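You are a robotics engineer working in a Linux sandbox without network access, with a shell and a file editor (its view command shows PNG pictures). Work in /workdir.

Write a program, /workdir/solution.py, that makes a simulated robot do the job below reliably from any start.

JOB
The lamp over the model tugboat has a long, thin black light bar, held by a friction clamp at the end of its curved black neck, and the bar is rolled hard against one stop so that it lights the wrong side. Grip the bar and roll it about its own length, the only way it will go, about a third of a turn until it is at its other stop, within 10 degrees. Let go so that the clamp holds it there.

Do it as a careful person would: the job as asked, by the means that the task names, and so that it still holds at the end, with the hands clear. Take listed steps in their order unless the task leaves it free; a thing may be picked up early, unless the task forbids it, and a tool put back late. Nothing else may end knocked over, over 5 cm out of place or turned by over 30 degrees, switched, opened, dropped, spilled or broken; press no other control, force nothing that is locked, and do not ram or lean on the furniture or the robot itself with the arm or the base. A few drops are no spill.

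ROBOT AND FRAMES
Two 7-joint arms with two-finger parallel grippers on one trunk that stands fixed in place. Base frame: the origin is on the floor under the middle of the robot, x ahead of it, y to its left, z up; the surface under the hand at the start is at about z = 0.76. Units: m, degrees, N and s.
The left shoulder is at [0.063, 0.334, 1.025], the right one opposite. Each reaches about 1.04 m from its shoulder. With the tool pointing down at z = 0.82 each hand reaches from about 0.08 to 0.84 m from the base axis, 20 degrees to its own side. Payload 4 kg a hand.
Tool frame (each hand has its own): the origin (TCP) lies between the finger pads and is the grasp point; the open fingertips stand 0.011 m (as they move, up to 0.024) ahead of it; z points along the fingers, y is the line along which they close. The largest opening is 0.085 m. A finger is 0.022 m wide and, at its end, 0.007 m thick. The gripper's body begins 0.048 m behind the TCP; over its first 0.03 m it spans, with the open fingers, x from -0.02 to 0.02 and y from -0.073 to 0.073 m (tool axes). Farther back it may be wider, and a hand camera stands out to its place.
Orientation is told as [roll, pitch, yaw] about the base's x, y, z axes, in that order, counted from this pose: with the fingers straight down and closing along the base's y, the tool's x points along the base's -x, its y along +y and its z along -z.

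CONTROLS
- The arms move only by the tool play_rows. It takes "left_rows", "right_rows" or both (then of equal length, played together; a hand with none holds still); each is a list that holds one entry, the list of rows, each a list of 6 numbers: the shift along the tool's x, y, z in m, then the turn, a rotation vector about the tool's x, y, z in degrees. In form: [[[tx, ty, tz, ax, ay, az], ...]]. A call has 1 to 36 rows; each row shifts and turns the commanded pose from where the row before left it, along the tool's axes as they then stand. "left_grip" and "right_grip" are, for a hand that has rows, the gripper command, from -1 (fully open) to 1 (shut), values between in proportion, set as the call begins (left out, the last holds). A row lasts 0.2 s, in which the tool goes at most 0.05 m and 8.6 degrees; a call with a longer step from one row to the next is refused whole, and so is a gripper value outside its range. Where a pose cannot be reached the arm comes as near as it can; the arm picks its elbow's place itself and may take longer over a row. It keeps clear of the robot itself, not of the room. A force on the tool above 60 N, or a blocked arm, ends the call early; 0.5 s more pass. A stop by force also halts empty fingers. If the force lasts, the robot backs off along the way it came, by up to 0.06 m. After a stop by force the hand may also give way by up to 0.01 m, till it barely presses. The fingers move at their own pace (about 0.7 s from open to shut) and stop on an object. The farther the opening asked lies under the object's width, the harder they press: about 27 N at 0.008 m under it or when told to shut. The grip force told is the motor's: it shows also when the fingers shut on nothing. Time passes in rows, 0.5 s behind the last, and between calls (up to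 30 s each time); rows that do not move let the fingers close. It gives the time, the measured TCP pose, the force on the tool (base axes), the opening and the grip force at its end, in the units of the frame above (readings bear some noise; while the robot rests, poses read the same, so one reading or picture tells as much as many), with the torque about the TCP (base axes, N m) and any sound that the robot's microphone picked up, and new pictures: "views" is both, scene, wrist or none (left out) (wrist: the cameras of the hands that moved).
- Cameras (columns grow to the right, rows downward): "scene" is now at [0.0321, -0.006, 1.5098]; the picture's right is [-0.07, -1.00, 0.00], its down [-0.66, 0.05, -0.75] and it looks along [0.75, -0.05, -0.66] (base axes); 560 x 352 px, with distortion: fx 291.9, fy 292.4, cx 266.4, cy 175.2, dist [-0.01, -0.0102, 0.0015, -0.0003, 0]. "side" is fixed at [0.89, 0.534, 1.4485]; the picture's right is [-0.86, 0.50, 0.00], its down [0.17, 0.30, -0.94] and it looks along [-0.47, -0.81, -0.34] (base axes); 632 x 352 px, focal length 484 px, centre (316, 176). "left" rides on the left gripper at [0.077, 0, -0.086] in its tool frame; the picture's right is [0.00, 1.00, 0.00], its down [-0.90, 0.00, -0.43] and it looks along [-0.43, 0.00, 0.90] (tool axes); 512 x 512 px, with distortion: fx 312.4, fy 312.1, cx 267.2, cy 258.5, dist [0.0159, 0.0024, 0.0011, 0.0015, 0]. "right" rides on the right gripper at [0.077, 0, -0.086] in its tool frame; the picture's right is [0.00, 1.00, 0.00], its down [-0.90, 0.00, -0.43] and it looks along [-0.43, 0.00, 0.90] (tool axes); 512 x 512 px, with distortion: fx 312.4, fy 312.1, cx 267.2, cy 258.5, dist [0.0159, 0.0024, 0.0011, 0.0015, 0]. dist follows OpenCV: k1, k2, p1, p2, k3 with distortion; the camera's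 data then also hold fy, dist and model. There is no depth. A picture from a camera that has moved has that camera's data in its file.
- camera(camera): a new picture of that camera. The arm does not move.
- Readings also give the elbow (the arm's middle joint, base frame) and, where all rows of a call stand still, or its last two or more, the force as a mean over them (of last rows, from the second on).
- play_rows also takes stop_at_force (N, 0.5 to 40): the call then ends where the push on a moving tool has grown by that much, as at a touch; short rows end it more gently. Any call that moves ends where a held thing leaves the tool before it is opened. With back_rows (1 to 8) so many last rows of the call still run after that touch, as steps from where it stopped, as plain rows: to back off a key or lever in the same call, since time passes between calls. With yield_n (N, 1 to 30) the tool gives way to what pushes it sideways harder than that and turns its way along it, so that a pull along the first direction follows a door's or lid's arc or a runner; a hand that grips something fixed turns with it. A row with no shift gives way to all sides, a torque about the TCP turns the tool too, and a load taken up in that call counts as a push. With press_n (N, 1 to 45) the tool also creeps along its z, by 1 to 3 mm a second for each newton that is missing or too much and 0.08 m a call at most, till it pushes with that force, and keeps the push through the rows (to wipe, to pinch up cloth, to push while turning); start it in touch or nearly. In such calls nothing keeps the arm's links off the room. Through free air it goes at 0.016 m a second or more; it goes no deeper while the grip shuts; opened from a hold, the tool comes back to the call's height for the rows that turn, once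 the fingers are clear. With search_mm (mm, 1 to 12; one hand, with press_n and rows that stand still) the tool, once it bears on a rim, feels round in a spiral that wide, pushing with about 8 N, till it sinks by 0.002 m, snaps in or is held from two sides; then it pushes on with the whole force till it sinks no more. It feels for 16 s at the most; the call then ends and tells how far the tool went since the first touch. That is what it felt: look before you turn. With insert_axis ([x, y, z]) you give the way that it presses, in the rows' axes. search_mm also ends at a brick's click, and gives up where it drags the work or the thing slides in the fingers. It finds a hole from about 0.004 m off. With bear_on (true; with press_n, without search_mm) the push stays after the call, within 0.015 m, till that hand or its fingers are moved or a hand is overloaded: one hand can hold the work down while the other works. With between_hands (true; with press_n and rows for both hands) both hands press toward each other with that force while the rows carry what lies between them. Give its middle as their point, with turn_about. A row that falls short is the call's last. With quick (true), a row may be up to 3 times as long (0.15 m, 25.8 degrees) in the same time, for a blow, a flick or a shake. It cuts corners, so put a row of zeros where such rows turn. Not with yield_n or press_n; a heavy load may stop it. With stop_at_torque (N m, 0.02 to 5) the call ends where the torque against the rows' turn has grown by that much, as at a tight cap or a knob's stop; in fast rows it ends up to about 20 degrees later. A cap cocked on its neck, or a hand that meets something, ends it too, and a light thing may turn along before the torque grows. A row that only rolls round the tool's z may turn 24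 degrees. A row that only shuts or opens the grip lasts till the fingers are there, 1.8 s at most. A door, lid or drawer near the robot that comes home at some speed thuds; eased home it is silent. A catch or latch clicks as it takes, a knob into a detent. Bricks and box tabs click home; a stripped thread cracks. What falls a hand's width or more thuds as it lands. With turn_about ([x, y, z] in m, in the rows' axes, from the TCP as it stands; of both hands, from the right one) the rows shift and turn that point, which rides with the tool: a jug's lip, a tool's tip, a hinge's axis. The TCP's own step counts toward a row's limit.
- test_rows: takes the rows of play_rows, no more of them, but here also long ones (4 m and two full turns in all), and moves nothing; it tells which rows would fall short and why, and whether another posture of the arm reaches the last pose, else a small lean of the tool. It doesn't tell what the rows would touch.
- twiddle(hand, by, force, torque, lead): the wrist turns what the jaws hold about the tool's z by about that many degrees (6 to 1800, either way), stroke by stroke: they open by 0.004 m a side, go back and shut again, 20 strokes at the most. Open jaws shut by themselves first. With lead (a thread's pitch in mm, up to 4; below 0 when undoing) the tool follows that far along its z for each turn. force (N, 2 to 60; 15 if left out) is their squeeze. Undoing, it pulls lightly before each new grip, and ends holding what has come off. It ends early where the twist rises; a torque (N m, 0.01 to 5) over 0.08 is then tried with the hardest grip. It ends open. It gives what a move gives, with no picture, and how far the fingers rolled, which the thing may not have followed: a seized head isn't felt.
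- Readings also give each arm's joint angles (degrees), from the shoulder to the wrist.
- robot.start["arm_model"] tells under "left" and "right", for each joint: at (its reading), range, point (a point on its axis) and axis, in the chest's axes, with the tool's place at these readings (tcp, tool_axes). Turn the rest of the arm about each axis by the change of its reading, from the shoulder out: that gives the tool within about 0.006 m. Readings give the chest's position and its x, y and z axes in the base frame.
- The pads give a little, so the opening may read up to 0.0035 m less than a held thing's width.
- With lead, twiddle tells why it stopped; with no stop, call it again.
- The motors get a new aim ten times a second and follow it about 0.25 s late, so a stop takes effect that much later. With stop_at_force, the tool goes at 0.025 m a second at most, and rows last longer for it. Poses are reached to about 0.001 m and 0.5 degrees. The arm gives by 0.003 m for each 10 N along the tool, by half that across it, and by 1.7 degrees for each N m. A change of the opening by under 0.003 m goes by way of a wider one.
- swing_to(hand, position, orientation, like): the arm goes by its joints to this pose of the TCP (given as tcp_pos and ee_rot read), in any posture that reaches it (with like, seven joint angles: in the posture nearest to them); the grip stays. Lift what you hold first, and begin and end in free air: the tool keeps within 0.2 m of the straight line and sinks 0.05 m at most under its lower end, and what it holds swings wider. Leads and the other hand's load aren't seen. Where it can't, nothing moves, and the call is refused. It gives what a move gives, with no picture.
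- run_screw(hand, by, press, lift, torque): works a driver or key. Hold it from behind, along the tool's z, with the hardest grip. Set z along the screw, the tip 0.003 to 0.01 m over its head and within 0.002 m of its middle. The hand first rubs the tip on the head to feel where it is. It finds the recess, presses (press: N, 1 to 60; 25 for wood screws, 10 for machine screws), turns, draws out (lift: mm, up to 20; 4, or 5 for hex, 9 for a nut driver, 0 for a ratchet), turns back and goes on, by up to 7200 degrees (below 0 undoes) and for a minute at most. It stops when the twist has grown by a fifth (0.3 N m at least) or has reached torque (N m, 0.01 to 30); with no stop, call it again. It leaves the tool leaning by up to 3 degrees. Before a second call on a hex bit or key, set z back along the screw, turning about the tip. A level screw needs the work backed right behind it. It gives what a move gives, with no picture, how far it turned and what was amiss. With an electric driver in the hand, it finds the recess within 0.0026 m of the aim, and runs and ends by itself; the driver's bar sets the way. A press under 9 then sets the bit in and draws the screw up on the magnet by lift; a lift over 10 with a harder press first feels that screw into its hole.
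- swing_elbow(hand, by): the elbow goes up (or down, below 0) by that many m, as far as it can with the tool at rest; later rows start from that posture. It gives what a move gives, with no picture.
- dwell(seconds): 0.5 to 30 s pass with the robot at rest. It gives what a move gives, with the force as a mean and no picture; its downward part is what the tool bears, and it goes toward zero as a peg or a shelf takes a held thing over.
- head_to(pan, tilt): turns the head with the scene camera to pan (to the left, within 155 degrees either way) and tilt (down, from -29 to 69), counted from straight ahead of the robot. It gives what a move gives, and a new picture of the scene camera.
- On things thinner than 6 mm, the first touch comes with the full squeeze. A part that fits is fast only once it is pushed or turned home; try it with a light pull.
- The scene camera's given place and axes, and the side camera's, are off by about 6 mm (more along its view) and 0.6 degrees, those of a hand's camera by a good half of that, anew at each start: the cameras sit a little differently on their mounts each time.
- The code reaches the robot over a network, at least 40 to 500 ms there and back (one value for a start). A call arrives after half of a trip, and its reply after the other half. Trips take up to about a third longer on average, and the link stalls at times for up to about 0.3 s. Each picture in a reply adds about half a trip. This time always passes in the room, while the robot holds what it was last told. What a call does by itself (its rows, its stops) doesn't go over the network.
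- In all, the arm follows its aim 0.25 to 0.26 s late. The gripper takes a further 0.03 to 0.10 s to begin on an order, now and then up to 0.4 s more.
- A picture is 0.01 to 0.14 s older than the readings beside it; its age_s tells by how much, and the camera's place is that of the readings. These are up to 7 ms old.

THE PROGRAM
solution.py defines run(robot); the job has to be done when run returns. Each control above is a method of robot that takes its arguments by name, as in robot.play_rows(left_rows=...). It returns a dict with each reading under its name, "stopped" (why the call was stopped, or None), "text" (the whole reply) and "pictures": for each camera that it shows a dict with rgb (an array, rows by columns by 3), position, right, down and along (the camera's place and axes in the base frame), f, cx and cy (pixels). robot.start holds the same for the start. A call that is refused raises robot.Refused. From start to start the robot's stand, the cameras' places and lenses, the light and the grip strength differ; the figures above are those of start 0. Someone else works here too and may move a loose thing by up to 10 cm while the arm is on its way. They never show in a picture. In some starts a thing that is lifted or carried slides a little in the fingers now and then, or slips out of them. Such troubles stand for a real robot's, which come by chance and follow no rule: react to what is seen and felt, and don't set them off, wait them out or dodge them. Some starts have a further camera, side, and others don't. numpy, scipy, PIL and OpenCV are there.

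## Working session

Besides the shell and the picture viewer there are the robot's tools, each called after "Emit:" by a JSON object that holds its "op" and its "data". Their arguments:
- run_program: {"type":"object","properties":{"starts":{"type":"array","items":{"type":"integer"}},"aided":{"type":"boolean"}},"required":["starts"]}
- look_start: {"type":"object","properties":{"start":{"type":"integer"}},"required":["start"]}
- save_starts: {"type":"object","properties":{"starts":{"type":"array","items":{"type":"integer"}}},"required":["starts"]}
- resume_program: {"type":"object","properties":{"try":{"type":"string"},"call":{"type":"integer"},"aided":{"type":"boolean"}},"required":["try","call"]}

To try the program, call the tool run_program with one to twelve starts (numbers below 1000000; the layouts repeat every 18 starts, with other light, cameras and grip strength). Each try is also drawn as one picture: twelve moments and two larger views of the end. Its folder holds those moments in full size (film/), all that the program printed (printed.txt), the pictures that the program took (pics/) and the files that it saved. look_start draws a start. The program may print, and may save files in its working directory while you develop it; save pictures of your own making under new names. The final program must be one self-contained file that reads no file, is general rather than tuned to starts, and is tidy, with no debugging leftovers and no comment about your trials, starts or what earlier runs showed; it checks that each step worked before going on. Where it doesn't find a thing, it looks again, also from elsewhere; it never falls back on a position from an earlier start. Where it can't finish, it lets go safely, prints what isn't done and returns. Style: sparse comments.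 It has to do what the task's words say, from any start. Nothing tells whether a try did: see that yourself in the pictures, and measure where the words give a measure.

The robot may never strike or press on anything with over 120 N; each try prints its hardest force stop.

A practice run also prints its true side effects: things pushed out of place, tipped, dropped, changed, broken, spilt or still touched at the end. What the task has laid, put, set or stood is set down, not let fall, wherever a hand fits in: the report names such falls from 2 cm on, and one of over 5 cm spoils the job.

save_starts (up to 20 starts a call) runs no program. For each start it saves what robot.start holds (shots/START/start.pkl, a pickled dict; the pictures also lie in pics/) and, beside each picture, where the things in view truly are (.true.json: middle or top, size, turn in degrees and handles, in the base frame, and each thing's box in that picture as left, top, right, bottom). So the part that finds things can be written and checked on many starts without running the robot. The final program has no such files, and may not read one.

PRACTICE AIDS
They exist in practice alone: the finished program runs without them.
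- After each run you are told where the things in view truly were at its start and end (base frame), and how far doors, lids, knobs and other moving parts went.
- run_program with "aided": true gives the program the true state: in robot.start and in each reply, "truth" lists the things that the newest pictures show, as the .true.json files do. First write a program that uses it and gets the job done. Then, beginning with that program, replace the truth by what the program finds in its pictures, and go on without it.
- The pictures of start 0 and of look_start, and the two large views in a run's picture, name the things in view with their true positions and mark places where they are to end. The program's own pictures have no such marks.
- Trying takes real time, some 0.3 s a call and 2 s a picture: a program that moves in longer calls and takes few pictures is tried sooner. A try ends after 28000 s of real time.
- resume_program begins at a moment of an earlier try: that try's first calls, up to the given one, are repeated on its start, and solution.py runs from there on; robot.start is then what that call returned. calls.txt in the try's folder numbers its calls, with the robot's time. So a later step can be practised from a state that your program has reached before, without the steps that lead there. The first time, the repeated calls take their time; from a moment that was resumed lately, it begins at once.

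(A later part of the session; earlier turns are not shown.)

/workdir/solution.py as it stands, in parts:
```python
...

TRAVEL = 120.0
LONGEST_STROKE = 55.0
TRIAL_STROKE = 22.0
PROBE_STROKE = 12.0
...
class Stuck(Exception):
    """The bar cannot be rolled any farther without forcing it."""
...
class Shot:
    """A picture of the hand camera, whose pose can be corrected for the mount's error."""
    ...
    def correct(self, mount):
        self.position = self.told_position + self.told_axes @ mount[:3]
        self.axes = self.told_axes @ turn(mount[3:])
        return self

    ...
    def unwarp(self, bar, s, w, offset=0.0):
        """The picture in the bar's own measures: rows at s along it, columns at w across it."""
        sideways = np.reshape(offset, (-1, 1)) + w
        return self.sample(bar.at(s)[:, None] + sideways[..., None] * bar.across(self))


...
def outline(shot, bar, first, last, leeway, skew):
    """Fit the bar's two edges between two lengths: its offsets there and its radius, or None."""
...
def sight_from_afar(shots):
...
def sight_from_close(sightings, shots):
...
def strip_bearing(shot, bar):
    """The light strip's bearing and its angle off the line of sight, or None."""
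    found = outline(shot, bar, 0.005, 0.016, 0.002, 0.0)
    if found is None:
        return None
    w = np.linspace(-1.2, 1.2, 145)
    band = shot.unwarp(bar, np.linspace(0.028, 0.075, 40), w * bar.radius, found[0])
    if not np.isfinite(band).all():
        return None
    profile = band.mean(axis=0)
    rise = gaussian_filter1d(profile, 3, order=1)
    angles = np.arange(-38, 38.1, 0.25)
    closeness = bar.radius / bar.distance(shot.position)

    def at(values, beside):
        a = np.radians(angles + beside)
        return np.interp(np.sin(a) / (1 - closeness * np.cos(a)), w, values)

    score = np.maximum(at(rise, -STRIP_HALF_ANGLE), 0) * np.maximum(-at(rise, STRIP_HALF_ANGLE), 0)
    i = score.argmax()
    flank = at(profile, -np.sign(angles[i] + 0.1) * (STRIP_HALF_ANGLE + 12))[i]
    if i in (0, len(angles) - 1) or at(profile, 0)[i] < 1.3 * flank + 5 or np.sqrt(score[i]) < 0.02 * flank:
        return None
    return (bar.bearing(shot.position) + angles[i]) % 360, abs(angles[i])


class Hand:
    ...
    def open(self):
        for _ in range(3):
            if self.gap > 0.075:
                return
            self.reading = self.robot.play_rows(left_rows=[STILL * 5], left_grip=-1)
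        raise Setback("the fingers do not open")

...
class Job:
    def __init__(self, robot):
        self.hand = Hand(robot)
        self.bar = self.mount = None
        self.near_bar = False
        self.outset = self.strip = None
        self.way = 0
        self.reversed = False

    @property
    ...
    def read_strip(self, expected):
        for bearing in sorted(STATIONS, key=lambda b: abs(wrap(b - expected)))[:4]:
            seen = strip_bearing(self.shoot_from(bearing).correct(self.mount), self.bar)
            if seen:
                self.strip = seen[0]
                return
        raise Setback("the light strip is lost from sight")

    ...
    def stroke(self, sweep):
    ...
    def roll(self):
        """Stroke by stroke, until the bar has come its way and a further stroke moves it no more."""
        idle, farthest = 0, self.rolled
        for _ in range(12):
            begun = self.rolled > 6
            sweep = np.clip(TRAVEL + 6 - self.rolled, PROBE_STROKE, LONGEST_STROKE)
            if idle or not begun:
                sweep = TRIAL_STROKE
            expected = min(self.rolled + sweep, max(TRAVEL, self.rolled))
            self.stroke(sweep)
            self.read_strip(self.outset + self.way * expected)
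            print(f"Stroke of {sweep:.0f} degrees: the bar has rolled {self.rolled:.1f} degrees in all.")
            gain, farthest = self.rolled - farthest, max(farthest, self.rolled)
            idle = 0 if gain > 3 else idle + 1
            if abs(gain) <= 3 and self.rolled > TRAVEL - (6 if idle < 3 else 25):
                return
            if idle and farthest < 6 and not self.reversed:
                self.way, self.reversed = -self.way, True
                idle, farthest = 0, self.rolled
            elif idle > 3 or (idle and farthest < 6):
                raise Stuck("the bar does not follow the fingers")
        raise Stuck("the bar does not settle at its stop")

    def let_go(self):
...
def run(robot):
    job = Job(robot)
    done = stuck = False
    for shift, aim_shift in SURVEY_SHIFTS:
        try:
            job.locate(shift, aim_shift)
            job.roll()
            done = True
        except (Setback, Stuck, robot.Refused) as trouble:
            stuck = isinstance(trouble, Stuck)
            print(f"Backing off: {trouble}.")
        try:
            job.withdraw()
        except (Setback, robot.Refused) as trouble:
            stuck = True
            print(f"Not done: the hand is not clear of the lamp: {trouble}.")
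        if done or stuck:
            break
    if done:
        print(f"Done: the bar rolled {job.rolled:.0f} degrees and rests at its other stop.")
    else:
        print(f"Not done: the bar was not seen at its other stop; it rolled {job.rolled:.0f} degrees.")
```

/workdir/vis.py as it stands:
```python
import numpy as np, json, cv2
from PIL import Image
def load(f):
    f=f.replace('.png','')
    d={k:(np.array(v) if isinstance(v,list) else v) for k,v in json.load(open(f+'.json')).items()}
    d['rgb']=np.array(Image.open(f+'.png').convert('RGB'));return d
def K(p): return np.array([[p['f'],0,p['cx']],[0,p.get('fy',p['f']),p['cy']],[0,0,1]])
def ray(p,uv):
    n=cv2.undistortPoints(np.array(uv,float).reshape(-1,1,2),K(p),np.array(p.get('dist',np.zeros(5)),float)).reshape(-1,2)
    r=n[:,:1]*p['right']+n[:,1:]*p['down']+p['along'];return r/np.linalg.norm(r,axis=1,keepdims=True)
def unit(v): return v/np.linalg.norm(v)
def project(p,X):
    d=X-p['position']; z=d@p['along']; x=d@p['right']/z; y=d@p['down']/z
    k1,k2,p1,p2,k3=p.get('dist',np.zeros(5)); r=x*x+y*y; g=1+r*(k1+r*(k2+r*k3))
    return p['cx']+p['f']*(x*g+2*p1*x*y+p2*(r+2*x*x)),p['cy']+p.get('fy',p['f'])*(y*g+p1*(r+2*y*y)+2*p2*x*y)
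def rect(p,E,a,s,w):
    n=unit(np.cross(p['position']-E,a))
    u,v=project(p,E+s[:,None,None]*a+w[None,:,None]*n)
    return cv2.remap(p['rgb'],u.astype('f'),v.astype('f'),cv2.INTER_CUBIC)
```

View /workdir/runs/008_start19/film.png

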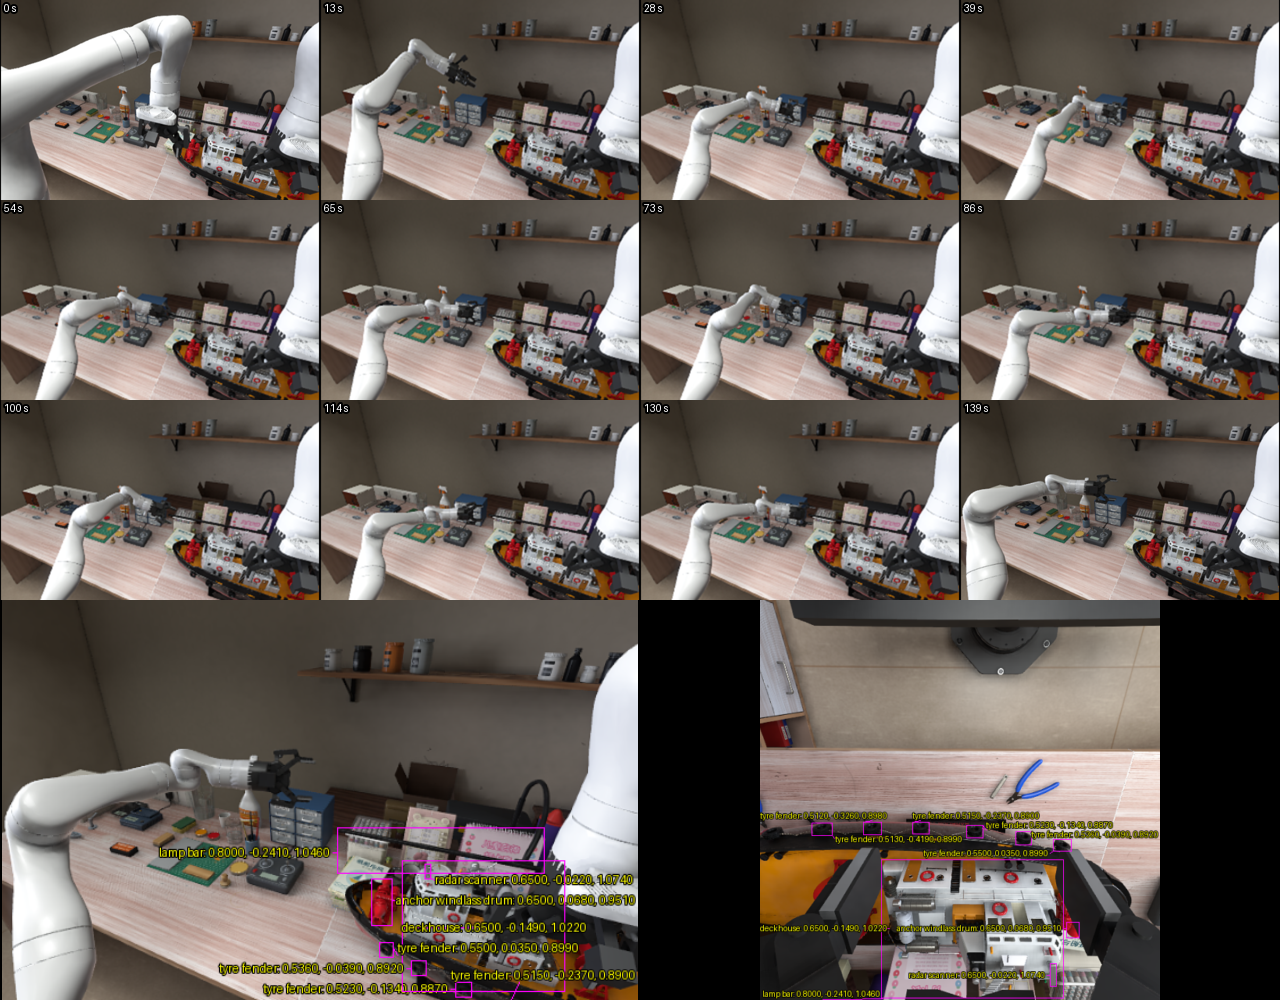

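```bash
cd /workdir; cat > offline2.py <<'E'
import pickle,sys,time,glob
import numpy as np
import solution as S_
from solution import *
from vis import load
np.set_printoptions(suppress=True,linewidth=200)
sets=[]
for d in sorted(glob.glob('runs/007*')):
    L=pickle.load(open(d+'/log.pkl','rb')); sets.append((d,[l['pic'] for l in L]))
for d in sorted(glob.glob('runs/008*')):
    sets.append((d,[load(f) for f in sorted(glob.glob(d+'/pics/*left.png'))[1:]]))
for d,P in sets:
    S=[Shot(p) for p in P]
    s=sight_from_afar(S[:3]);sight_from_close(s,S[3:9])
    o=[]
    for sh in S[8:]:
        r=strip_bearing(sh.correct(s.mount),s.bar)
        if not r: continue
        f=outline(sh,s.bar,0.005,0.016,0.002,0);g=outline(sh,s.bar,0.005,0.075,0.002,0);h=outline(sh,s.bar,0.028,0.075,0.002,0)
        o.append('%.1f/%.0f(%.1f %.1f %.1f)'%(r[0],r[1],f[0]*1e3,g[0]*1e3 if g else 99,h[0]*1e3 if h else 99))
    print(d[5:],np.round(s.bar.end,4),*o)
E
python3 offline2.py
```

```text
007_start0 [0.7496 0.1385 1.0354] 311.9/4(0.0 0.0 0.0) 286.3/21(0.2 0.2 0.2) 243.7/8(-0.1 -0.1 -0.1) 193.3/2(-0.1 -0.1 -0.1)
007_start1 [0.8009 0.2384 1.0358] 312.2/13(0.0 0.0 0.0) 286.6/14(0.1 0.1 0.0) 231.7/4(-0.4 -0.4 -0.4) 227.4/34(0.5 0.5 0.5) 190.8/3(0.0 0.0 -0.1)
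007_start11 [0.7501 0.1905 1.0359] 312.1/10(0.0 0.0 -0.1) 286.5/15(0.1 0.0 0.0) 240.9/8(-0.4 -0.4 -0.4) 191.0/3(0.0 0.0 0.0)
007_start5 [0.7509 0.1906 1.0355] 311.4/4(0.1 0.0 0.0) 285.0/23(0.3 0.2 0.2) 239.4/3(-0.1 -0.1 -0.1) 189.6/8(-0.2 -0.3 0.7)
007_start7 [0.7999 0.2413 1.0352] 311.6/5(0.0 0.0 -0.1) 286.0/20(0.0 0.0 -0.1) 240.8/4(-0.1 -0.2 -0.2) 190.4/5(-0.1 -0.1 -0.1)
007_start9 [0.75   0.1392 1.0357] 311.7/4(0.1 0.0 0.0) 285.2/22(0.5 0.4 0.4) 242.0/4(-0.4 -0.4 -0.4) 191.5/6(0.1 0.0 0.9)
008_start18 [0.7486 0.1395 1.0355] 312.6/8(0.0 0.0 0.0) 289.7/16(-0.1 -0.2 -0.2) 247.3/14(-0.1 -0.1 -0.1) 191.1/2(0.0 0.0 -0.1) 192.1/1(-0.1 -0.1 -0.1)
008_start19 [0.7992 0.2382 1.0354] 312.4/9(0.0 0.0 0.0) 289.6/15(0.0 -0.1 -0.1) 242.4/7(-0.1 -0.1 -0.1) 188.6/6(0.1 -0.1 -0.2) 190.9/3(0.2 0.2 0.2)
008_start20 [0.7509 0.1906 1.0355] 311.3/5(0.0 -0.1 -0.1) 288.9/16(-0.2 -0.3 -0.3) 238.9/4(-0.1 -0.2 -0.2) 189.6/5(0.0 0.0 -0.1) 191.0/5(0.0 0.0 0.0)
```

```bash
cd /workdir; python3 - <<'E'
s=open('solution.py').read()
def sub(a,b):
    global s
    assert s.count(a)==1,a
    s=s.replace(a,b)
sub('''    found = outline(shot, bar, 0.005, 0.016, 0.002, 0.0)
    if found is None:
        return None
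    w = np.linspace(-1.2, 1.2, 145)
    band = shot.unwarp(bar, np.linspace(0.028, 0.075, 40), w * bar.radius, found[0])
''','''    fits = [outline(shot, bar, 0.005, last, 0.002, 0.0) for last in (0.016, 0.04, 0.075)]
    offsets = [fit[0] for fit in fits if fit]
    if not offsets:
        return None
    w = np.linspace(-1.2, 1.2, 145)
    band = shot.unwarp(bar, np.linspace(0.028, 0.075, 40), w * bar.radius, np.median(offsets))
''')
a=s.index('        idle, farthest = 0, self.rolled\n        for _ in range(12)'); b=s.index('        raise Stuck("the bar does not settle')
s=s[:a]+'''        idle, farthest = 0, self.rolled
        for _ in range(14):
            if farthest < BEGUN:
                sweep = TRIAL_STROKE
            else:
                sweep = min(max(TRAVEL + 6 - self.rolled, PROBE_STROKE * (idle + 1)), LONGEST_STROKE)
            expected = min(self.rolled + sweep, max(TRAVEL, self.rolled))
            self.stroke(sweep)
            self.read_strip(self.outset + self.way * expected)
            print(f"Stroke of {sweep:.0f} degrees: the bar has rolled {self.rolled:.1f} degrees in all.")
            idle = 0 if self.rolled > farthest + 3 else idle + 1
            farthest = max(farthest, self.rolled)
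            # A halt short of the full travel may be the pads slipping, so it takes more strokes to trust.
            enough = TRAVEL - (5 if idle < 3 else 20)
            if idle and self.rolled > max(enough, farthest - 5):
                return
            if idle > 3:
                raise Stuck("the bar does not follow the fingers")
            if idle and farthest < BEGUN:
                self.way = -self.way
'''+s[b:]
sub('        self.reversed = False\n','')
sub('TRAVEL = 120.0\n','TRAVEL = 120.0\nBEGUN = 6.0\n')
sub('except (Setback, Stuck, robot.Refused) as','except (Setback, Stuck, robot.Refused, ValueError) as')
open('solution.py','w').write(s)
E
cp solution.py v2.py; python3 offline2.py | sed 's/([^)]*)//g'
cat > stress.py <<'E'
import pickle,glob,cv2,numpy as np
from solution import *
from vis import load
sets=[]
for d in sorted(glob.glob('runs/007*')):
    L=pickle.load(open(d+'/log.pkl','rb')); sets.append((d,[l['pic'] for l in L[:9]]+[L[12]['pic']],L[12]['now']))
for d in sorted(glob.glob('runs/008*')):
    P=[load(f) for f in sorted(glob.glob(d+'/pics/*left.png'))[1:]]; sets.append((d,P[:9]+P[-1:],60))
ENDS=np.array([[.75,.139,1.0355],[.8,.239,1.0355],[.75,.189,1.0355]])
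rg=np.random.default_rng(1)
for name,gain,blur,noise,lift in (('dark',0.45,0,3,0),('bright',1.6,0,2,0),('blur',1,1.3,2,0),('noise',0.8,0.6,8,0),('haze',0.85,0.5,2,25)):
    out=[]
    for d,P,now in sets:
        dm=rg.normal(0,0.002,3);S=[]
        for p in P:
            q=dict(p);im=p['rgb'].astype('f')*gain+lift
            if blur: im=cv2.GaussianBlur(im,(0,0),blur)
            q['rgb']=np.clip(im+rg.normal(0,noise,im.shape),0,255)
            q['position']=p['position']+np.column_stack([p['right'],p['down'],p['along']])@dm
            S.append(Shot(q))
        try:
            s=sight_from_afar(S[:3]);sight_from_close(s,S[3:9])
            e=s.bar.end-ENDS;e=e[np.linalg.norm(e,axis=1).argmin()]*1e3
            r=[strip_bearing(sh.correct(s.mount),s.bar) for sh in S[3:]]
            out.append('%.1f/%.0f/%s%s'%(np.hypot(e[0],e[2]),e[1],'%.1f'%(r[5][0]-r[6][0]-60-now) if r[5] and r[6] else 'NOSTRIP','FALSE' if any(r[:5]) else ''))
        except Setback as x: out.append('[%s]'%x)
    print(name,*out)
E
python3 stress.py
```

```text
007_start0 [0.7496 0.1385 1.0354] 311.9/4 286.3/21 243.7/8 193.3/2
007_start1 [0.8009 0.2384 1.0358] 312.2/13 286.6/14 231.7/4 227.4/34 190.8/3
007_start11 [0.7501 0.1905 1.0359] 312.1/10 287.0/15 240.9/8 191.0/3
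007_start5 [0.7509 0.1906 1.0355] 311.4/4 285.0/23 239.4/3 189.6/8
007_start7 [0.7999 0.2413 1.0352] 311.6/5 286.0/20 240.8/4 190.4/5
007_start9 [0.75   0.1392 1.0357] 311.7/4 285.2/22 242.0/4 191.5/6
008_start18 [0.7486 0.1395 1.0355] 312.6/8 289.7/16 247.3/14 191.1/2 192.1/1
008_start19 [0.7992 0.2382 1.0354] 312.4/9 290.3/14 242.4/7 189.6/5 190.9/3
008_start20 [0.7509 0.1906 1.0355] 312.3/6 289.7/16 239.4/5 189.6/5 191.0/5
dark 0.5/-1/1.6 1.0/-1/0.5 0.4/1/1.4 [the bar's free end does not show clearly] 0.3/2/1.1 [the bar's free end does not show clearly] 1.3/0/0.8 0.9/-1/1.5 0.5/2/1.6
bright 0.5/-1/0.6 1.2/-2/0.0 0.4/1/2.1 0.8/1/0.9 0.2/2/-0.0 0.2/-0/-0.1 1.4/1/1.4 1.2/-1/1.3 0.6/1/0.8
blur 0.4/-1/1.4 1.1/-1/0.6 0.5/1/1.7 0.9/2/2.3 0.4/2/1.6 0.2/0/2.4 1.2/0/0.6 0.9/-1/1.3 1.2/0/1.9
noise 0.4/-1/1.7 1.0/-1/2.2 0.5/1/1.4 1.0/1/1.4 0.3/2/1.5 0.1/0/-0.5 1.1/0/1.6 0.5/-2/1.5 0.8/1/1.2
haze [the bar's free end does not show clearly] [the bar's free end does not show clearly] [the bar's free end does not show clearly] [the bar's free end does not show clearly] [the bar's free end does not show clearly] [the bar's free end does not show clearly] [the bar's free end does not show clearly] [the bar's free end does not show clearly] [the bar's free end does not show clearly]
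```

```bash
cd /workdir && ls && cat solution.py
```

```text
base.py
kin.py
m1.png
m2.png
m3.png
m4.png
montage.py
offline.py
offline2.py
pics
runs
shots
showrect.py
solution.py
start0
stress.py
v1.py
v2.py
vis.py
"""Roll the lamp's light bar from one stop to the other with the left hand.

The hand camera finds the bar and its free end. The hand grips that end at a slant and
rolls it in strokes; after each stroke the camera reads the roll off the pale light strip.

A bearing is an angle round the bar in degrees: 0 faces the robot, 90 is up, 270 is down.
"""
import cv2
import numpy as np
from scipy.ndimage import gaussian_filter1d
from scipy.optimize import least_squares
from scipy.spatial.transform import Rotation

UP = np.array([0.0, 0.0, 1.0])
TOOL_DOWN = np.diag([-1.0, 1.0, -1.0])
STILL = [[0.0] * 6]
ELBOW_UP = [-40, 30, -45, 80, -20, 50, 70]

TRAVEL = 120.0
BEGUN = 6.0
LONGEST_STROKE = 55.0
TRIAL_STROKE = 22.0
PROBE_STROKE = 12.0
WRIST_LOW, WRIST_HIGH = 5.0, 60.0
GRIP_LEAN = 28.0
GRIP_DEPTH = 0.022
STAND_OFF = 0.05
STRIP_HALF_ANGLE = 21.0

SURVEY_PLACES = np.array([[0.59, 0.33, 1.40], [0.49, 0.29, 1.34], [0.69, 0.33, 1.38]])
SURVEY_AIM = np.array([0.80, 0.05, 0.95])
# For each new search: a shift of the camera's places and a shift of its aim.
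SURVEY_SHIFTS = [
    ([0, 0, 0], [0, 0, 0]),
    ([-0.02, -0.12, 0.02], [-0.05, -0.22, 0]),
    ([-0.03, 0.10, 0.02], [0.02, 0.20, 0]),
    ([-0.06, -0.03, 0.04], [-0.12, -0.03, 0]),
]

# Camera's bearing: wrist's bearing, tool's lean, camera's distance from the axis, TCP's from the end.
STATIONS = {
    85: (50, 28, 0.105, 0.055),
    45: (40, 28, 0.110, 0.050),
    165: (8, 22, 0.088, 0.040),
    195: (15, 22, 0.088, 0.035),
    235: (40, 23, 0.083, 0.038),
    305: (10, 28, 0.080, 0.050),
}


class Setback(Exception):
    """A step failed; backing off and looking again may help."""


class Stuck(Exception):
    """The bar cannot be rolled any farther without forcing it."""


def unit(v):
    return np.asarray(v, float) / np.linalg.norm(v)


def wrap(degrees):
    return (degrees + 180.0) % 360.0 - 180.0


def turn(vector):
    return Rotation.from_rotvec(vector, degrees=True).as_matrix()


def tool_frame(z, x):
    x = unit(x - z * (x @ z))
    return np.column_stack([x, np.cross(z, x), z])


class Bar:
    """The bar's free end, the direction from there toward the clamp, and its radius."""

    def __init__(self, end, axis, radius=None):
        self.end, self.axis, self.radius = np.asarray(end, float), unit(axis), radius
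        self.front = unit(np.cross(self.axis, UP))
        self.top = np.cross(self.front, self.axis)

    def at(self, s):
        return self.end + np.multiply.outer(s, self.axis)

    def outward(self, bearing):
        return self.front * np.cos(np.radians(bearing)) + self.top * np.sin(np.radians(bearing))

    def bearing(self, point):
        d = point - self.end
        return np.degrees(np.arctan2(d @ self.top, d @ self.front)) % 360

    def distance(self, point):
        return np.linalg.norm(np.cross(point - self.end, self.axis), axis=-1)

    def across(self, shot):
        return self.outward(self.bearing(shot.position) + 90)

    def slant(self, wrist, lean):
        return self.axis * np.cos(np.radians(lean)) - self.outward(wrist) * np.sin(np.radians(lean))

    def grip_frame(self, wrist):
        return tool_frame(self.slant(wrist, GRIP_LEAN), -self.outward(wrist))


class Shot:
    """A picture of the hand camera, whose pose can be corrected for the mount's error."""

    def __init__(self, picture):
        rgb = np.asarray(picture["rgb"], np.float32)
        self.grey = 0.5 * (rgb.max(axis=2) + rgb.mean(axis=2))
        self.focal = (picture["f"], picture.get("fy", picture["f"]))
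        self.centre = (picture["cx"], picture["cy"])
        self.dist = picture.get("dist", np.zeros(5))
        self.told_position = np.asarray(picture["position"], float)
        self.told_axes = np.column_stack([picture[k] for k in ("right", "down", "along")])
        self.position, self.axes = self.told_position, self.told_axes

    def correct(self, mount):
        self.position = self.told_position + self.told_axes @ mount[:3]
        self.axes = self.told_axes @ turn(mount[3:])
        return self

    def local(self, points):
        return (points - self.position) @ self.axes

    def sample(self, points, image=None):
        """The image's values at a two-dimensional array of points; NaN outside the picture."""
        x, y, z = np.moveaxis(self.local(points), -1, 0)
        x, y = (np.clip(c / np.maximum(z, 1e-3), -2, 2) for c in (x, y))
        k1, k2, p1, p2, k3 = self.dist
        r = x * x + y * y
        gain = 1 + r * (k1 + r * (k2 + r * k3))
        u = self.centre[0] + self.focal[0] * (x * gain + 2 * p1 * x * y + p2 * (r + 2 * x * x))
        v = self.centre[1] + self.focal[1] * (y * gain + 2 * p2 * x * y + p1 * (r + 2 * y * y))
        return cv2.remap(self.grey if image is None else image, u.astype(np.float32),
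                         v.astype(np.float32), cv2.INTER_LINEAR, borderValue=float("nan"))

    def unwarp(self, bar, s, w, offset=0.0):
        """The picture in the bar's own measures: rows at s along it, columns at w across it."""
        sideways = np.reshape(offset, (-1, 1)) + w
        return self.sample(bar.at(s)[:, None] + sideways[..., None] * bar.across(self))


def thin_dark(shot):
    level = np.log(cv2.GaussianBlur(shot.grey, (0, 0), 1.0) + 10)
    disc = cv2.getStructuringElement(cv2.MORPH_ELLIPSE, (21, 21))
    return cv2.morphologyEx(level, cv2.MORPH_BLACKHAT, disc)


def longest_run(values, gap):
    values = np.sort(values)
    return max(np.split(values, np.flatnonzero(np.diff(values) > gap) + 1), key=np.ptp)


def find_rod(shots):
    """The longest level line in space that looks thin and dark in all the pictures."""
    maps = [thin_dark(shot) for shot in shots]
    x, z = np.meshgrid(np.arange(0.45, 1.05, 0.004), np.arange(0.90, 1.25, 0.004))
    pitch = 0.01
    points = []
    for y in np.arange(-0.8, 0.55, pitch):
        plane = np.dstack([x, np.full_like(x, y), z])
        dark = [shot.sample(plane, m) > 0.55 for shot, m in zip(shots, maps)]
        points.append(plane[np.all(dark, axis=0)])
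    filled = [p for p in points if len(p)]
    if len(filled) < 25:
        raise Setback("no thin black bar is in view")
    points = np.concatenate(filled)
    random = np.random.default_rng(0)
    best, most = None, 0
    for _ in range(4000):
        a, b = (filled[i][random.integers(len(filled[i]))]
                for i in np.sort(random.integers(len(filled), size=2)))
        d = a - b
        if d[1] > -0.12 or abs(d[0]) > -0.7 * d[1] or abs(d[2]) > -0.2 * d[1]:
            continue
        line = Bar(b, d)
        count = len(longest_run(np.unique(points[line.distance(points) < 0.005, 1]), 2.5 * pitch))
        if count > most:
            best, most = line, count
    if most * pitch < 0.3:
        raise Setback("no long black bar is in view")
    near = points[best.distance(points) < 0.012]
    run = longest_run(near[:, 1], 3.5 * pitch)
    near = near[(near[:, 1] >= run[0]) & (near[:, 1] <= run[-1])]
    slope, base = np.polyfit(near[:, 1], near, 1)
    return Bar(base + slope * run[-1], -slope)


def outline(shot, bar, first, last, leeway, skew):
    """Fit the bar's two edges between two lengths: its offsets there and its radius, or None."""
    step = 0.0001
    s = np.linspace(first, last, 60)
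    shifts = np.arange(-round(leeway / step), round(leeway / step) + 1)
    radii = np.arange(40, 100) if bar.radius is None else round(bar.radius / step) + np.arange(-6, 7)
    middle = shifts[-1] + radii[-1] + 20
    w = np.arange(-middle, middle + 1) * step
    left, right = middle + shifts[:, None] - radii, middle + shifts[:, None] + radii
    ramp = np.linspace(-1, 1, len(s))
    fits = []
    for tilt in np.arange(-skew, skew + step, 2 * step):
        band = shot.unwarp(bar, s, w, tilt * ramp)
        band = band[np.isfinite(band).all(axis=1)]
        if len(band) < len(s) // 2:
            continue
        rise = gaussian_filter1d(band.mean(axis=0), 3, order=1)
        falling, rising = np.maximum(-rise[left], 0), np.maximum(rise[right], 0)
        score = np.sqrt(falling * rising)
        i, j = np.unravel_index(score.argmax(), score.shape)
        inside = band[:, left[i, j]:right[i, j]].mean()
        fits.append((score[i, j], inside, shifts[i], tilt, radii[j]))
    if not fits:
        return None
    score, inside, shift, tilt, radius = max(fits)
    if score < 0.012 * (inside + 10) or abs(shift) == shifts[-1]:
        return None
    return shift * step - tilt, shift * step + tilt, radius * step


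def free_end(shot, bar, offset, leeway):
    """How far along the bar its end shows in the picture, or None."""
    step, span = 0.0005, 12
    s = np.arange(-leeway, leeway + 0.03, step)
    line = shot.unwarp(bar, s, np.linspace(-0.002, 0.002, 5), offset).mean(axis=1)
    black = np.median(line[s > leeway])
    lit = np.flatnonzero(line > 1.8 * black + 10)
    if not len(lit) or s[lit[-1]] > leeway or lit[-1] < span:
        return None
    edge = slice(lit[-1] - span, lit[-1] + span)
    if not np.isfinite(line[edge]).all():
        return None
    tip = s[edge][np.gradient(line[edge]).argmin()]
    # Seen aslant, the rim of the end face reaches past its middle.
    slant = abs((shot.position - bar.at(tip)) @ bar.axis) / (bar.distance(shot.position) + bar.radius)
    return tip + bar.radius * slant


class Sightings:
    """Rays to the bar's axis and end, from which the bar and the camera's mount are solved."""

    def __init__(self, bar):
        self.bar, self.mount = bar, np.zeros(6)
        self.shots, self.axis_rays, self.end_rays = [], [], []

    def add(self, shot, first, last, leeway, skew, end_leeway=None):
        bar = self.bar
        found = outline(shot.correct(self.mount), bar, first, last, leeway, skew)
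        if found is None:
            return None
        near, far, radius = found
        self.shots.append(shot)
        for s, offset in ((first, near), (last, far)):
            self.axis_rays.append((shot, shot.local(bar.at(s) + offset * bar.across(shot))))
        if end_leeway:
            s = free_end(shot, Bar(bar.end, bar.axis, radius), near, end_leeway)
            if s is not None:
                self.end_rays.append((shot, shot.local(bar.at(s) + near * bar.across(shot))))
        return radius

    def solve(self, radius):
        """Refit; returns the rays' typical miss of the axis, in pixel-sized angles."""
        guess, pixel = self.bar, 0.003

        def unpack(v):
            axis = guess.axis + 0.01 * (v[3] * guess.front + v[4] * guess.top)
            return Bar(guess.end + 0.005 * v[:3], axis, radius), np.r_[0.004 * v[5:8], 0.4 * v[8:]]

        def misses(v):
            bar, mount = unpack(v)
            for shot in self.shots:
                shot.correct(mount)
            sideways = [unit(shot.axes @ ray) @ bar.across(shot) / (0.35 * pixel)
                        for shot, ray in self.axis_rays]
            lengthways = [np.cross(unit(shot.axes @ ray), unit(bar.end - shot.position))
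                          @ bar.across(shot) / pixel for shot, ray in self.end_rays]
            return np.r_[sideways, lengthways, 0.05 * v[:5], 0.7 * v[5:]]

        v = least_squares(misses, np.zeros(11), loss="soft_l1").x
        self.bar, self.mount = unpack(v)
        return 0.35 * np.percentile(np.abs(misses(v)[:len(self.axis_rays)]), 75)


def sight_from_afar(shots):
    sightings = Sightings(find_rod(shots))
    radii = [sightings.add(shot, 0.02, 0.36, 0.012, 0.005, end_leeway=0.05) for shot in shots]
    if None in radii or len(sightings.end_rays) < 2:
        raise Setback("the bar's free end does not show clearly")
    if sightings.solve(np.median(radii)) > 1.5:
        raise Setback("the pictures disagree about the bar")
    return sightings


def sight_from_close(sightings, shots):
    radii = []
    for shot in shots:
        from_above = sightings.bar.bearing(shot.position) < 120
        radius = sightings.add(shot, 0.008, 0.10, 0.016, 0.002, end_leeway=0.025 if from_above else None)
        if radius is not None:
            radii.append(radius)
            sightings.solve(np.median(radii))
    if len(radii) < 4 or sightings.solve(np.median(radii)) > 1.2:
        raise Setback("the close pictures do not pin the bar down")


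def strip_bearing(shot, bar):
    """The light strip's bearing and its angle off the line of sight, or None."""
    fits = [outline(shot, bar, 0.005, last, 0.002, 0.0) for last in (0.016, 0.04, 0.075)]
    offsets = [fit[0] for fit in fits if fit]
    if not offsets:
        return None
    w = np.linspace(-1.2, 1.2, 145)
    band = shot.unwarp(bar, np.linspace(0.028, 0.075, 40), w * bar.radius, np.median(offsets))
    if not np.isfinite(band).all():
        return None
    profile = band.mean(axis=0)
    rise = gaussian_filter1d(profile, 3, order=1)
    angles = np.arange(-38, 38.1, 0.25)
    closeness = bar.radius / bar.distance(shot.position)

    def at(values, beside):
        a = np.radians(angles + beside)
        return np.interp(np.sin(a) / (1 - closeness * np.cos(a)), w, values)

    score = np.maximum(at(rise, -STRIP_HALF_ANGLE), 0) * np.maximum(-at(rise, STRIP_HALF_ANGLE), 0)
    i = score.argmax()
    flank = at(profile, -np.sign(angles[i] + 0.1) * (STRIP_HALF_ANGLE + 12))[i]
    if i in (0, len(angles) - 1) or at(profile, 0)[i] < 1.3 * flank + 5 or np.sqrt(score[i]) < 0.02 * flank:
        return None
    return (bar.bearing(shot.position) + angles[i]) % 360, abs(angles[i])


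class Hand:
    """The left arm, moved by poses in the base frame."""

    def __init__(self, robot):
        self.robot, self.reading = robot, robot.start
        shot = Shot(robot.start["pictures"]["left"])
        self.camera_place = self.frame.T @ (shot.position - self.position)
        self.camera_axes = self.frame.T @ shot.axes

    @property
    def position(self):
        return np.array(self.reading["left_tcp_pos"], float)

    @property
    def frame(self):
        return Rotation.from_euler("xyz", self.reading["left_ee_rot"], degrees=True).as_matrix() @ TOOL_DOWN

    @property
    def force(self):
        return np.array(self.reading.get("left_mean force", self.reading["left_ft_force"]), float)

    @property
    def gap(self):
        return self.reading["left_finger_gap"]

    def play(self, rows, **options):
        for i in range(0, len(rows), 36):
            self.reading = self.robot.play_rows(left_rows=[rows[i:i + 36]], **options)
            if self.reading["stopped"]:
                raise Setback(f"the arm was stopped ({self.reading['stopped']})")

    def rows_to(self, position, frame, step):
        here, shift = self.frame, position - self.position
        normal = np.cross(here[:, 2], frame[:, 2])
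        tilt = np.degrees(np.arctan2(np.linalg.norm(normal), here[:, 2] @ frame[:, 2]))
        swing = normal * tilt / max(np.linalg.norm(normal), 1e-9)
        rest = (turn(swing) @ here).T @ frame
        roll = np.degrees(np.arctan2(rest[1, 0], rest[0, 0]))
        if abs(roll) > 90:
            # Go round the way that keeps the last joint within its range.
            joint = self.reading["left_joint angles"][6]
            roll = wrap(joint + roll) - joint
        count = int(max(np.linalg.norm(shift) / step, np.hypot(tilt, roll) / 8)) + 1
        frames = [turn(swing * f) @ here @ turn(UP * roll * f) for f in np.linspace(0, 1, count + 1)]
        return [np.r_[a.T @ shift / count, Rotation.from_matrix(a.T @ b).as_rotvec(degrees=True)].tolist()
                for a, b in zip(frames, frames[1:])]

    def go(self, position, frame=None, within=0.02, step=0.03, **options):
        frame = self.frame if frame is None else frame
        for _ in range(3):
            self.play(self.rows_to(position, frame, step) + STILL, **options)
            askew = np.degrees(Rotation.from_matrix(self.frame.T @ frame).magnitude())
            if np.linalg.norm(self.position - position) < within and askew < 1 + 300 * within:
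                return
        raise Setback("the arm does not reach a pose that it needs")

    def swing(self, position, frame):
        angles = Rotation.from_matrix(frame @ TOOL_DOWN).as_euler("xyz", degrees=True)
        try:
            self.reading = self.robot.swing_to(hand="left", position=position.tolist(),
                                               orientation=angles.tolist(), like=ELBOW_UP)
        except self.robot.Refused:
            self.go(position, frame)
        if self.reading["stopped"]:
            raise Setback(f"the arm was stopped ({self.reading['stopped']})")

    def keep_elbow_above(self, height):
        lack = height - self.reading["left_elbow"][2]
        if lack > 0:
            self.reading = self.robot.swing_elbow(hand="left", by=float(lack + 0.08))

    def shut(self):
        self.play(STILL * 7, left_grip=1)

    def open(self):
        for _ in range(3):
            if self.gap > 0.075:
                return
            self.reading = self.robot.play_rows(left_rows=[STILL * 5], left_grip=-1)
        raise Setback("the fingers do not open")

    def aimed(self, place, target):
        """The tool's pose that puts the upright camera at a place, looking at a target."""
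        along = unit(target - place)
        right = unit(np.cross(along, UP))
        axes = np.column_stack([right, np.cross(along, right), along]) @ self.camera_axes.T
        frame = tool_frame(unit(axes[:, 2]), axes[:, 0])
        return place - frame @ self.camera_place, frame

    def shoot(self):
        self.play(STILL, views="wrist")
        return Shot(self.reading["pictures"]["left"])


class Job:
    def __init__(self, robot):
        self.hand = Hand(robot)
        self.bar = self.mount = None
        self.near_bar = False
        self.outset = self.strip = None
        self.way = 0

    @property
    def rolled(self):
        return 0.0 if self.outset is None else self.way * wrap(self.strip - self.outset)

    def locate(self, shift, aim_shift):
        hand = self.hand
        hand.open()
        poses = [hand.aimed(place + shift, SURVEY_AIM + aim_shift) for place in SURVEY_PLACES]
        hand.swing(*poses[0])
        shots = []
        for pose in poses:
            hand.go(*pose, within=0.04)
            shots.append(hand.shoot())
        sightings = sight_from_afar(shots)
        self.bar = sightings.bar

        position, frame = self.station(next(iter(STATIONS)))
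        self.near_bar = True
        hand.go(position + 0.10 * UP + 0.05 * self.bar.front, frame, within=0.04)
        hand.go(position, frame, stop_at_force=10)
        shots = [self.shoot_from(bearing) for bearing in STATIONS]
        sight_from_close(sightings, shots)
        self.bar, self.mount = sightings.bar, sightings.mount

        seen = [strip_bearing(shot.correct(self.mount), self.bar) for shot in shots]
        seen = [s for s in seen if s]
        if not seen:
            raise Setback("the bar's light strip does not show")
        self.strip = min(seen, key=lambda s: s[1])[0]
        if self.outset is None:
            # A lamp's light swings through straight down, so that way is tried first.
            self.outset = self.strip
            self.way = 1 if wrap(270 - self.strip) > 0 else -1

    def station(self, bearing):
        wrist, lean, distance, stand_off = STATIONS[bearing]
        bar = self.bar
        frame = tool_frame(bar.slant(wrist, lean), bar.outward(bearing))
        offset = distance * bar.outward(bearing) - frame @ self.hand.camera_place
        return bar.at(-stand_off) + offset - bar.axis * (offset @ bar.axis), frame

    def shoot_from(self, bearing):
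        self.hand.keep_elbow_above(self.bar.end[2] - 0.02)
        self.hand.go(*self.station(bearing))
        return self.hand.shoot()

    def read_strip(self, expected):
        for bearing in sorted(STATIONS, key=lambda b: abs(wrap(b - expected)))[:4]:
            seen = strip_bearing(self.shoot_from(bearing).correct(self.mount), self.bar)
            if seen:
                self.strip = seen[0]
                return
        raise Setback("the light strip is lost from sight")

    def relieve(self):
        """Give way until the closed hand hardly loads the lamp."""
        hand = self.hand
        for _ in range(6):
            force = hand.force
            if np.linalg.norm(force) < 8:
                return
            shift = hand.frame.T @ unit(force) * min(0.00012 * np.linalg.norm(force), 0.002)
            hand.play([shift.tolist() + [0.0] * 3] + STILL * 3)
        raise Setback("the grip strains the lamp")

    def stroke(self, sweep):
        hand, bar = self.hand, self.bar
        frame = bar.grip_frame((WRIST_LOW + WRIST_HIGH - self.way * sweep) / 2)
        hand.go(bar.at(-STAND_OFF), frame, within=0.008)
        hand.go(bar.at(GRIP_DEPTH), frame, within=0.0025, step=0.005, stop_at_force=8)
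        hand.shut()
        parts = int(np.ceil(sweep / 20))
        for part in range(parts + 1):
            if abs(hand.gap - 2 * bar.radius) > 0.005:
                raise Setback("the fingers do not hold the bar")
            self.relieve()
            if part < parts:
                roll = -self.way * sweep / (5 * parts) * (frame.T @ bar.axis)
                hand.play([[0.0] * 3 + roll.tolist()] * 5 + STILL * 3)
        self.let_go()

    def roll(self):
        """Stroke by stroke, until the bar has come its way and a further stroke moves it no more."""
        idle, farthest = 0, self.rolled
        for _ in range(14):
            if farthest < BEGUN:
                sweep = TRIAL_STROKE
            else:
                sweep = min(max(TRAVEL + 6 - self.rolled, PROBE_STROKE * (idle + 1)), LONGEST_STROKE)
            expected = min(self.rolled + sweep, max(TRAVEL, self.rolled))
            self.stroke(sweep)
            self.read_strip(self.outset + self.way * expected)
            print(f"Stroke of {sweep:.0f} degrees: the bar has rolled {self.rolled:.1f} degrees in all.")
            idle = 0 if self.rolled > farthest + 3 else idle + 1
            farthest = max(farthest, self.rolled)
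            # A halt short of the full travel may be the pads slipping, so it takes more strokes to trust.
            enough = TRAVEL - (5 if idle < 3 else 20)
            if idle and self.rolled > max(enough, farthest - 5):
                return
            if idle > 3:
                raise Stuck("the bar does not follow the fingers")
            if idle and farthest < BEGUN:
                self.way = -self.way
        raise Stuck("the bar does not settle at its stop")

    def let_go(self):
        hand, bar = self.hand, self.bar
        hand.open()
        depth = (hand.position - bar.at(-STAND_OFF)) @ bar.axis
        if depth > 0.005:
            hand.go(hand.position - depth * bar.axis, step=0.015)

    def withdraw(self):
        if self.near_bar:
            self.let_go()
            away = self.hand.position + 0.16 * self.bar.front
            away[2] = max(away[2], self.bar.end[2] + 0.2)
            self.hand.go(away, within=0.05)
            self.near_bar = False


def run(robot):
    job = Job(robot)
    done = stuck = False
    for shift, aim_shift in SURVEY_SHIFTS:
        try:
            job.locate(shift, aim_shift)
            job.roll()
            done = True
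        except (Setback, Stuck, robot.Refused, ValueError) as trouble:
            stuck = isinstance(trouble, Stuck)
            print(f"Backing off: {trouble}.")
        try:
            job.withdraw()
        except (Setback, robot.Refused) as trouble:
            stuck = True
            print(f"Not done: the hand is not clear of the lamp: {trouble}.")
        if done or stuck:
            break
    if done:
        print(f"Done: the bar rolled {job.rolled:.0f} degrees and rests at its other stop.")
    else:
        print(f"Not done: the bar was not seen at its other stop; it rolled {job.rolled:.0f} degrees.")
```

```bash
cd /workdir && cat stress.py; cat offline.py; cat vis.py; ls runs
```

```text
import pickle,glob,cv2,numpy as np
from solution import *
from vis import load
sets=[]
for d in sorted(glob.glob('runs/007*')):
    L=pickle.load(open(d+'/log.pkl','rb')); sets.append((d,[l['pic'] for l in L[:9]]+[L[12]['pic']],L[12]['now']))
for d in sorted(glob.glob('runs/008*')):
    P=[load(f) for f in sorted(glob.glob(d+'/pics/*left.png'))[1:]]; sets.append((d,P[:9]+P[-1:],60))
ENDS=np.array([[.75,.139,1.0355],[.8,.239,1.0355],[.75,.189,1.0355]])
rg=np.random.default_rng(1)
for name,gain,blur,noise,lift in (('dark',0.45,0,3,0),('bright',1.6,0,2,0),('blur',1,1.3,2,0),('noise',0.8,0.6,8,0),('haze',0.85,0.5,2,25)):
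    out=[]
    for d,P,now in sets:
        dm=rg.normal(0,0.002,3);S=[]
        for p in P:
            q=dict(p);im=p['rgb'].astype('f')*gain+lift
            if blur: im=cv2.GaussianBlur(im,(0,0),blur)
            q['rgb']=np.clip(im+rg.normal(0,noise,im.shape),0,255)
            q['position']=p['position']+np.column_stack([p['right'],p['down'],p['along']])@dm
            S.append(Shot(q))
        try:
            s=sight_from_afar(S[:3]);sight_from_close(s,S[3:9])
            e=s.bar.end-ENDS;e=e[np.linalg.norm(e,axis=1).argmin()]*1e3
            r=[strip_bearing(sh.correct(s.mount),s.bar) for sh in S[3:]]
            out.append('%.1f/%.0f/%s%s'%(np.hypot(e[0],e[2]),e[1],'%.1f'%(r[5][0]-r[6][0]-60-now) if r[5] and r[6] else 'NOSTRIP','FALSE' if any(r[:5]) else ''))
        except Setback as x: out.append('[%s]'%x)
    print(name,*out)
import pickle,sys,time,glob
import numpy as np
from solution import *
np.set_printoptions(suppress=True,linewidth=200)
D=[]
for d in sorted(glob.glob('runs/007*')):
    L=pickle.load(open(d+'/log.pkl','rb'))
    a=unit([0,-1,0.022]);E=L[0]['c']-0.48*a
    def err(b): return np.round((b.end-E)*1000,1),np.round(np.degrees(b.axis-a)[[0,2]],2),b.radius and round(b.radius*1000,2)
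    S=[Shot(l['pic']) for l in L]
    t=time.time();b=find_rod(S[:3]);print(d,'rod',*err(b),round(time.time()-t,1))
    s=sight_from_afar(S[:3]);print('   far',*err(s.bar),len(s.end_rays))
    sight_from_close(s,S[3:9]);print('   near',*err(s.bar),np.round(s.mount[:3]*1000,1),np.round(s.mount[3:],2),len(s.shots),len(s.end_rays),round(s.solve(s.bar.radius),2))
    o=[]
    for l,sh in zip(L[3:],S[3:]):
        r=strip_bearing(sh.correct(s.mount),s.bar);f=outline(sh,s.bar,0.005,0.016,0.002,0)
        o.append('%s:%s(%s)'%(l['tag'],r and round(r[0]+l['now']+60,1),f and round(f[0]*1000,1)))
    print('   ',*o)
import numpy as np, json, cv2
from PIL import Image
def load(f):
    f=f.replace('.png','')
    d={k:(np.array(v) if isinstance(v,list) else v) for k,v in json.load(open(f+'.json')).items()}
    d['rgb']=np.array(Image.open(f+'.png').convert('RGB'));return d
def K(p): return np.array([[p['f'],0,p['cx']],[0,p.get('fy',p['f']),p['cy']],[0,0,1]])
def ray(p,uv):
    n=cv2.undistortPoints(np.array(uv,float).reshape(-1,1,2),K(p),np.array(p.get('dist',np.zeros(5)),float)).reshape(-1,2)
    r=n[:,:1]*p['right']+n[:,1:]*p['down']+p['along'];return r/np.linalg.norm(r,axis=1,keepdims=True)
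def unit(v): return v/np.linalg.norm(v)
def project(p,X):
    d=X-p['position']; z=d@p['along']; x=d@p['right']/z; y=d@p['down']/z
    k1,k2,p1,p2,k3=p.get('dist',np.zeros(5)); r=x*x+y*y; g=1+r*(k1+r*(k2+r*k3))
    return p['cx']+p['f']*(x*g+2*p1*x*y+p2*(r+2*x*x)),p['cy']+p.get('fy',p['f'])*(y*g+p1*(r+2*y*y)+2*p2*x*y)
def rect(p,E,a,s,w):
    n=unit(np.cross(p['position']-E,a))
    u,v=project(p,E+s[:,None,None]*a+w[None,:,None]*n)
    return cv2.remap(p['rgb'],u.astype('f'),v.astype('f'),cv2.INTER_CUBIC)
002_start8
003_start1
004_start0
005_start0
006_start4
007_start0
007_start1
007_start11
007_start5
007_start7
007_start9
008_start18
008_start19
008_start20
```

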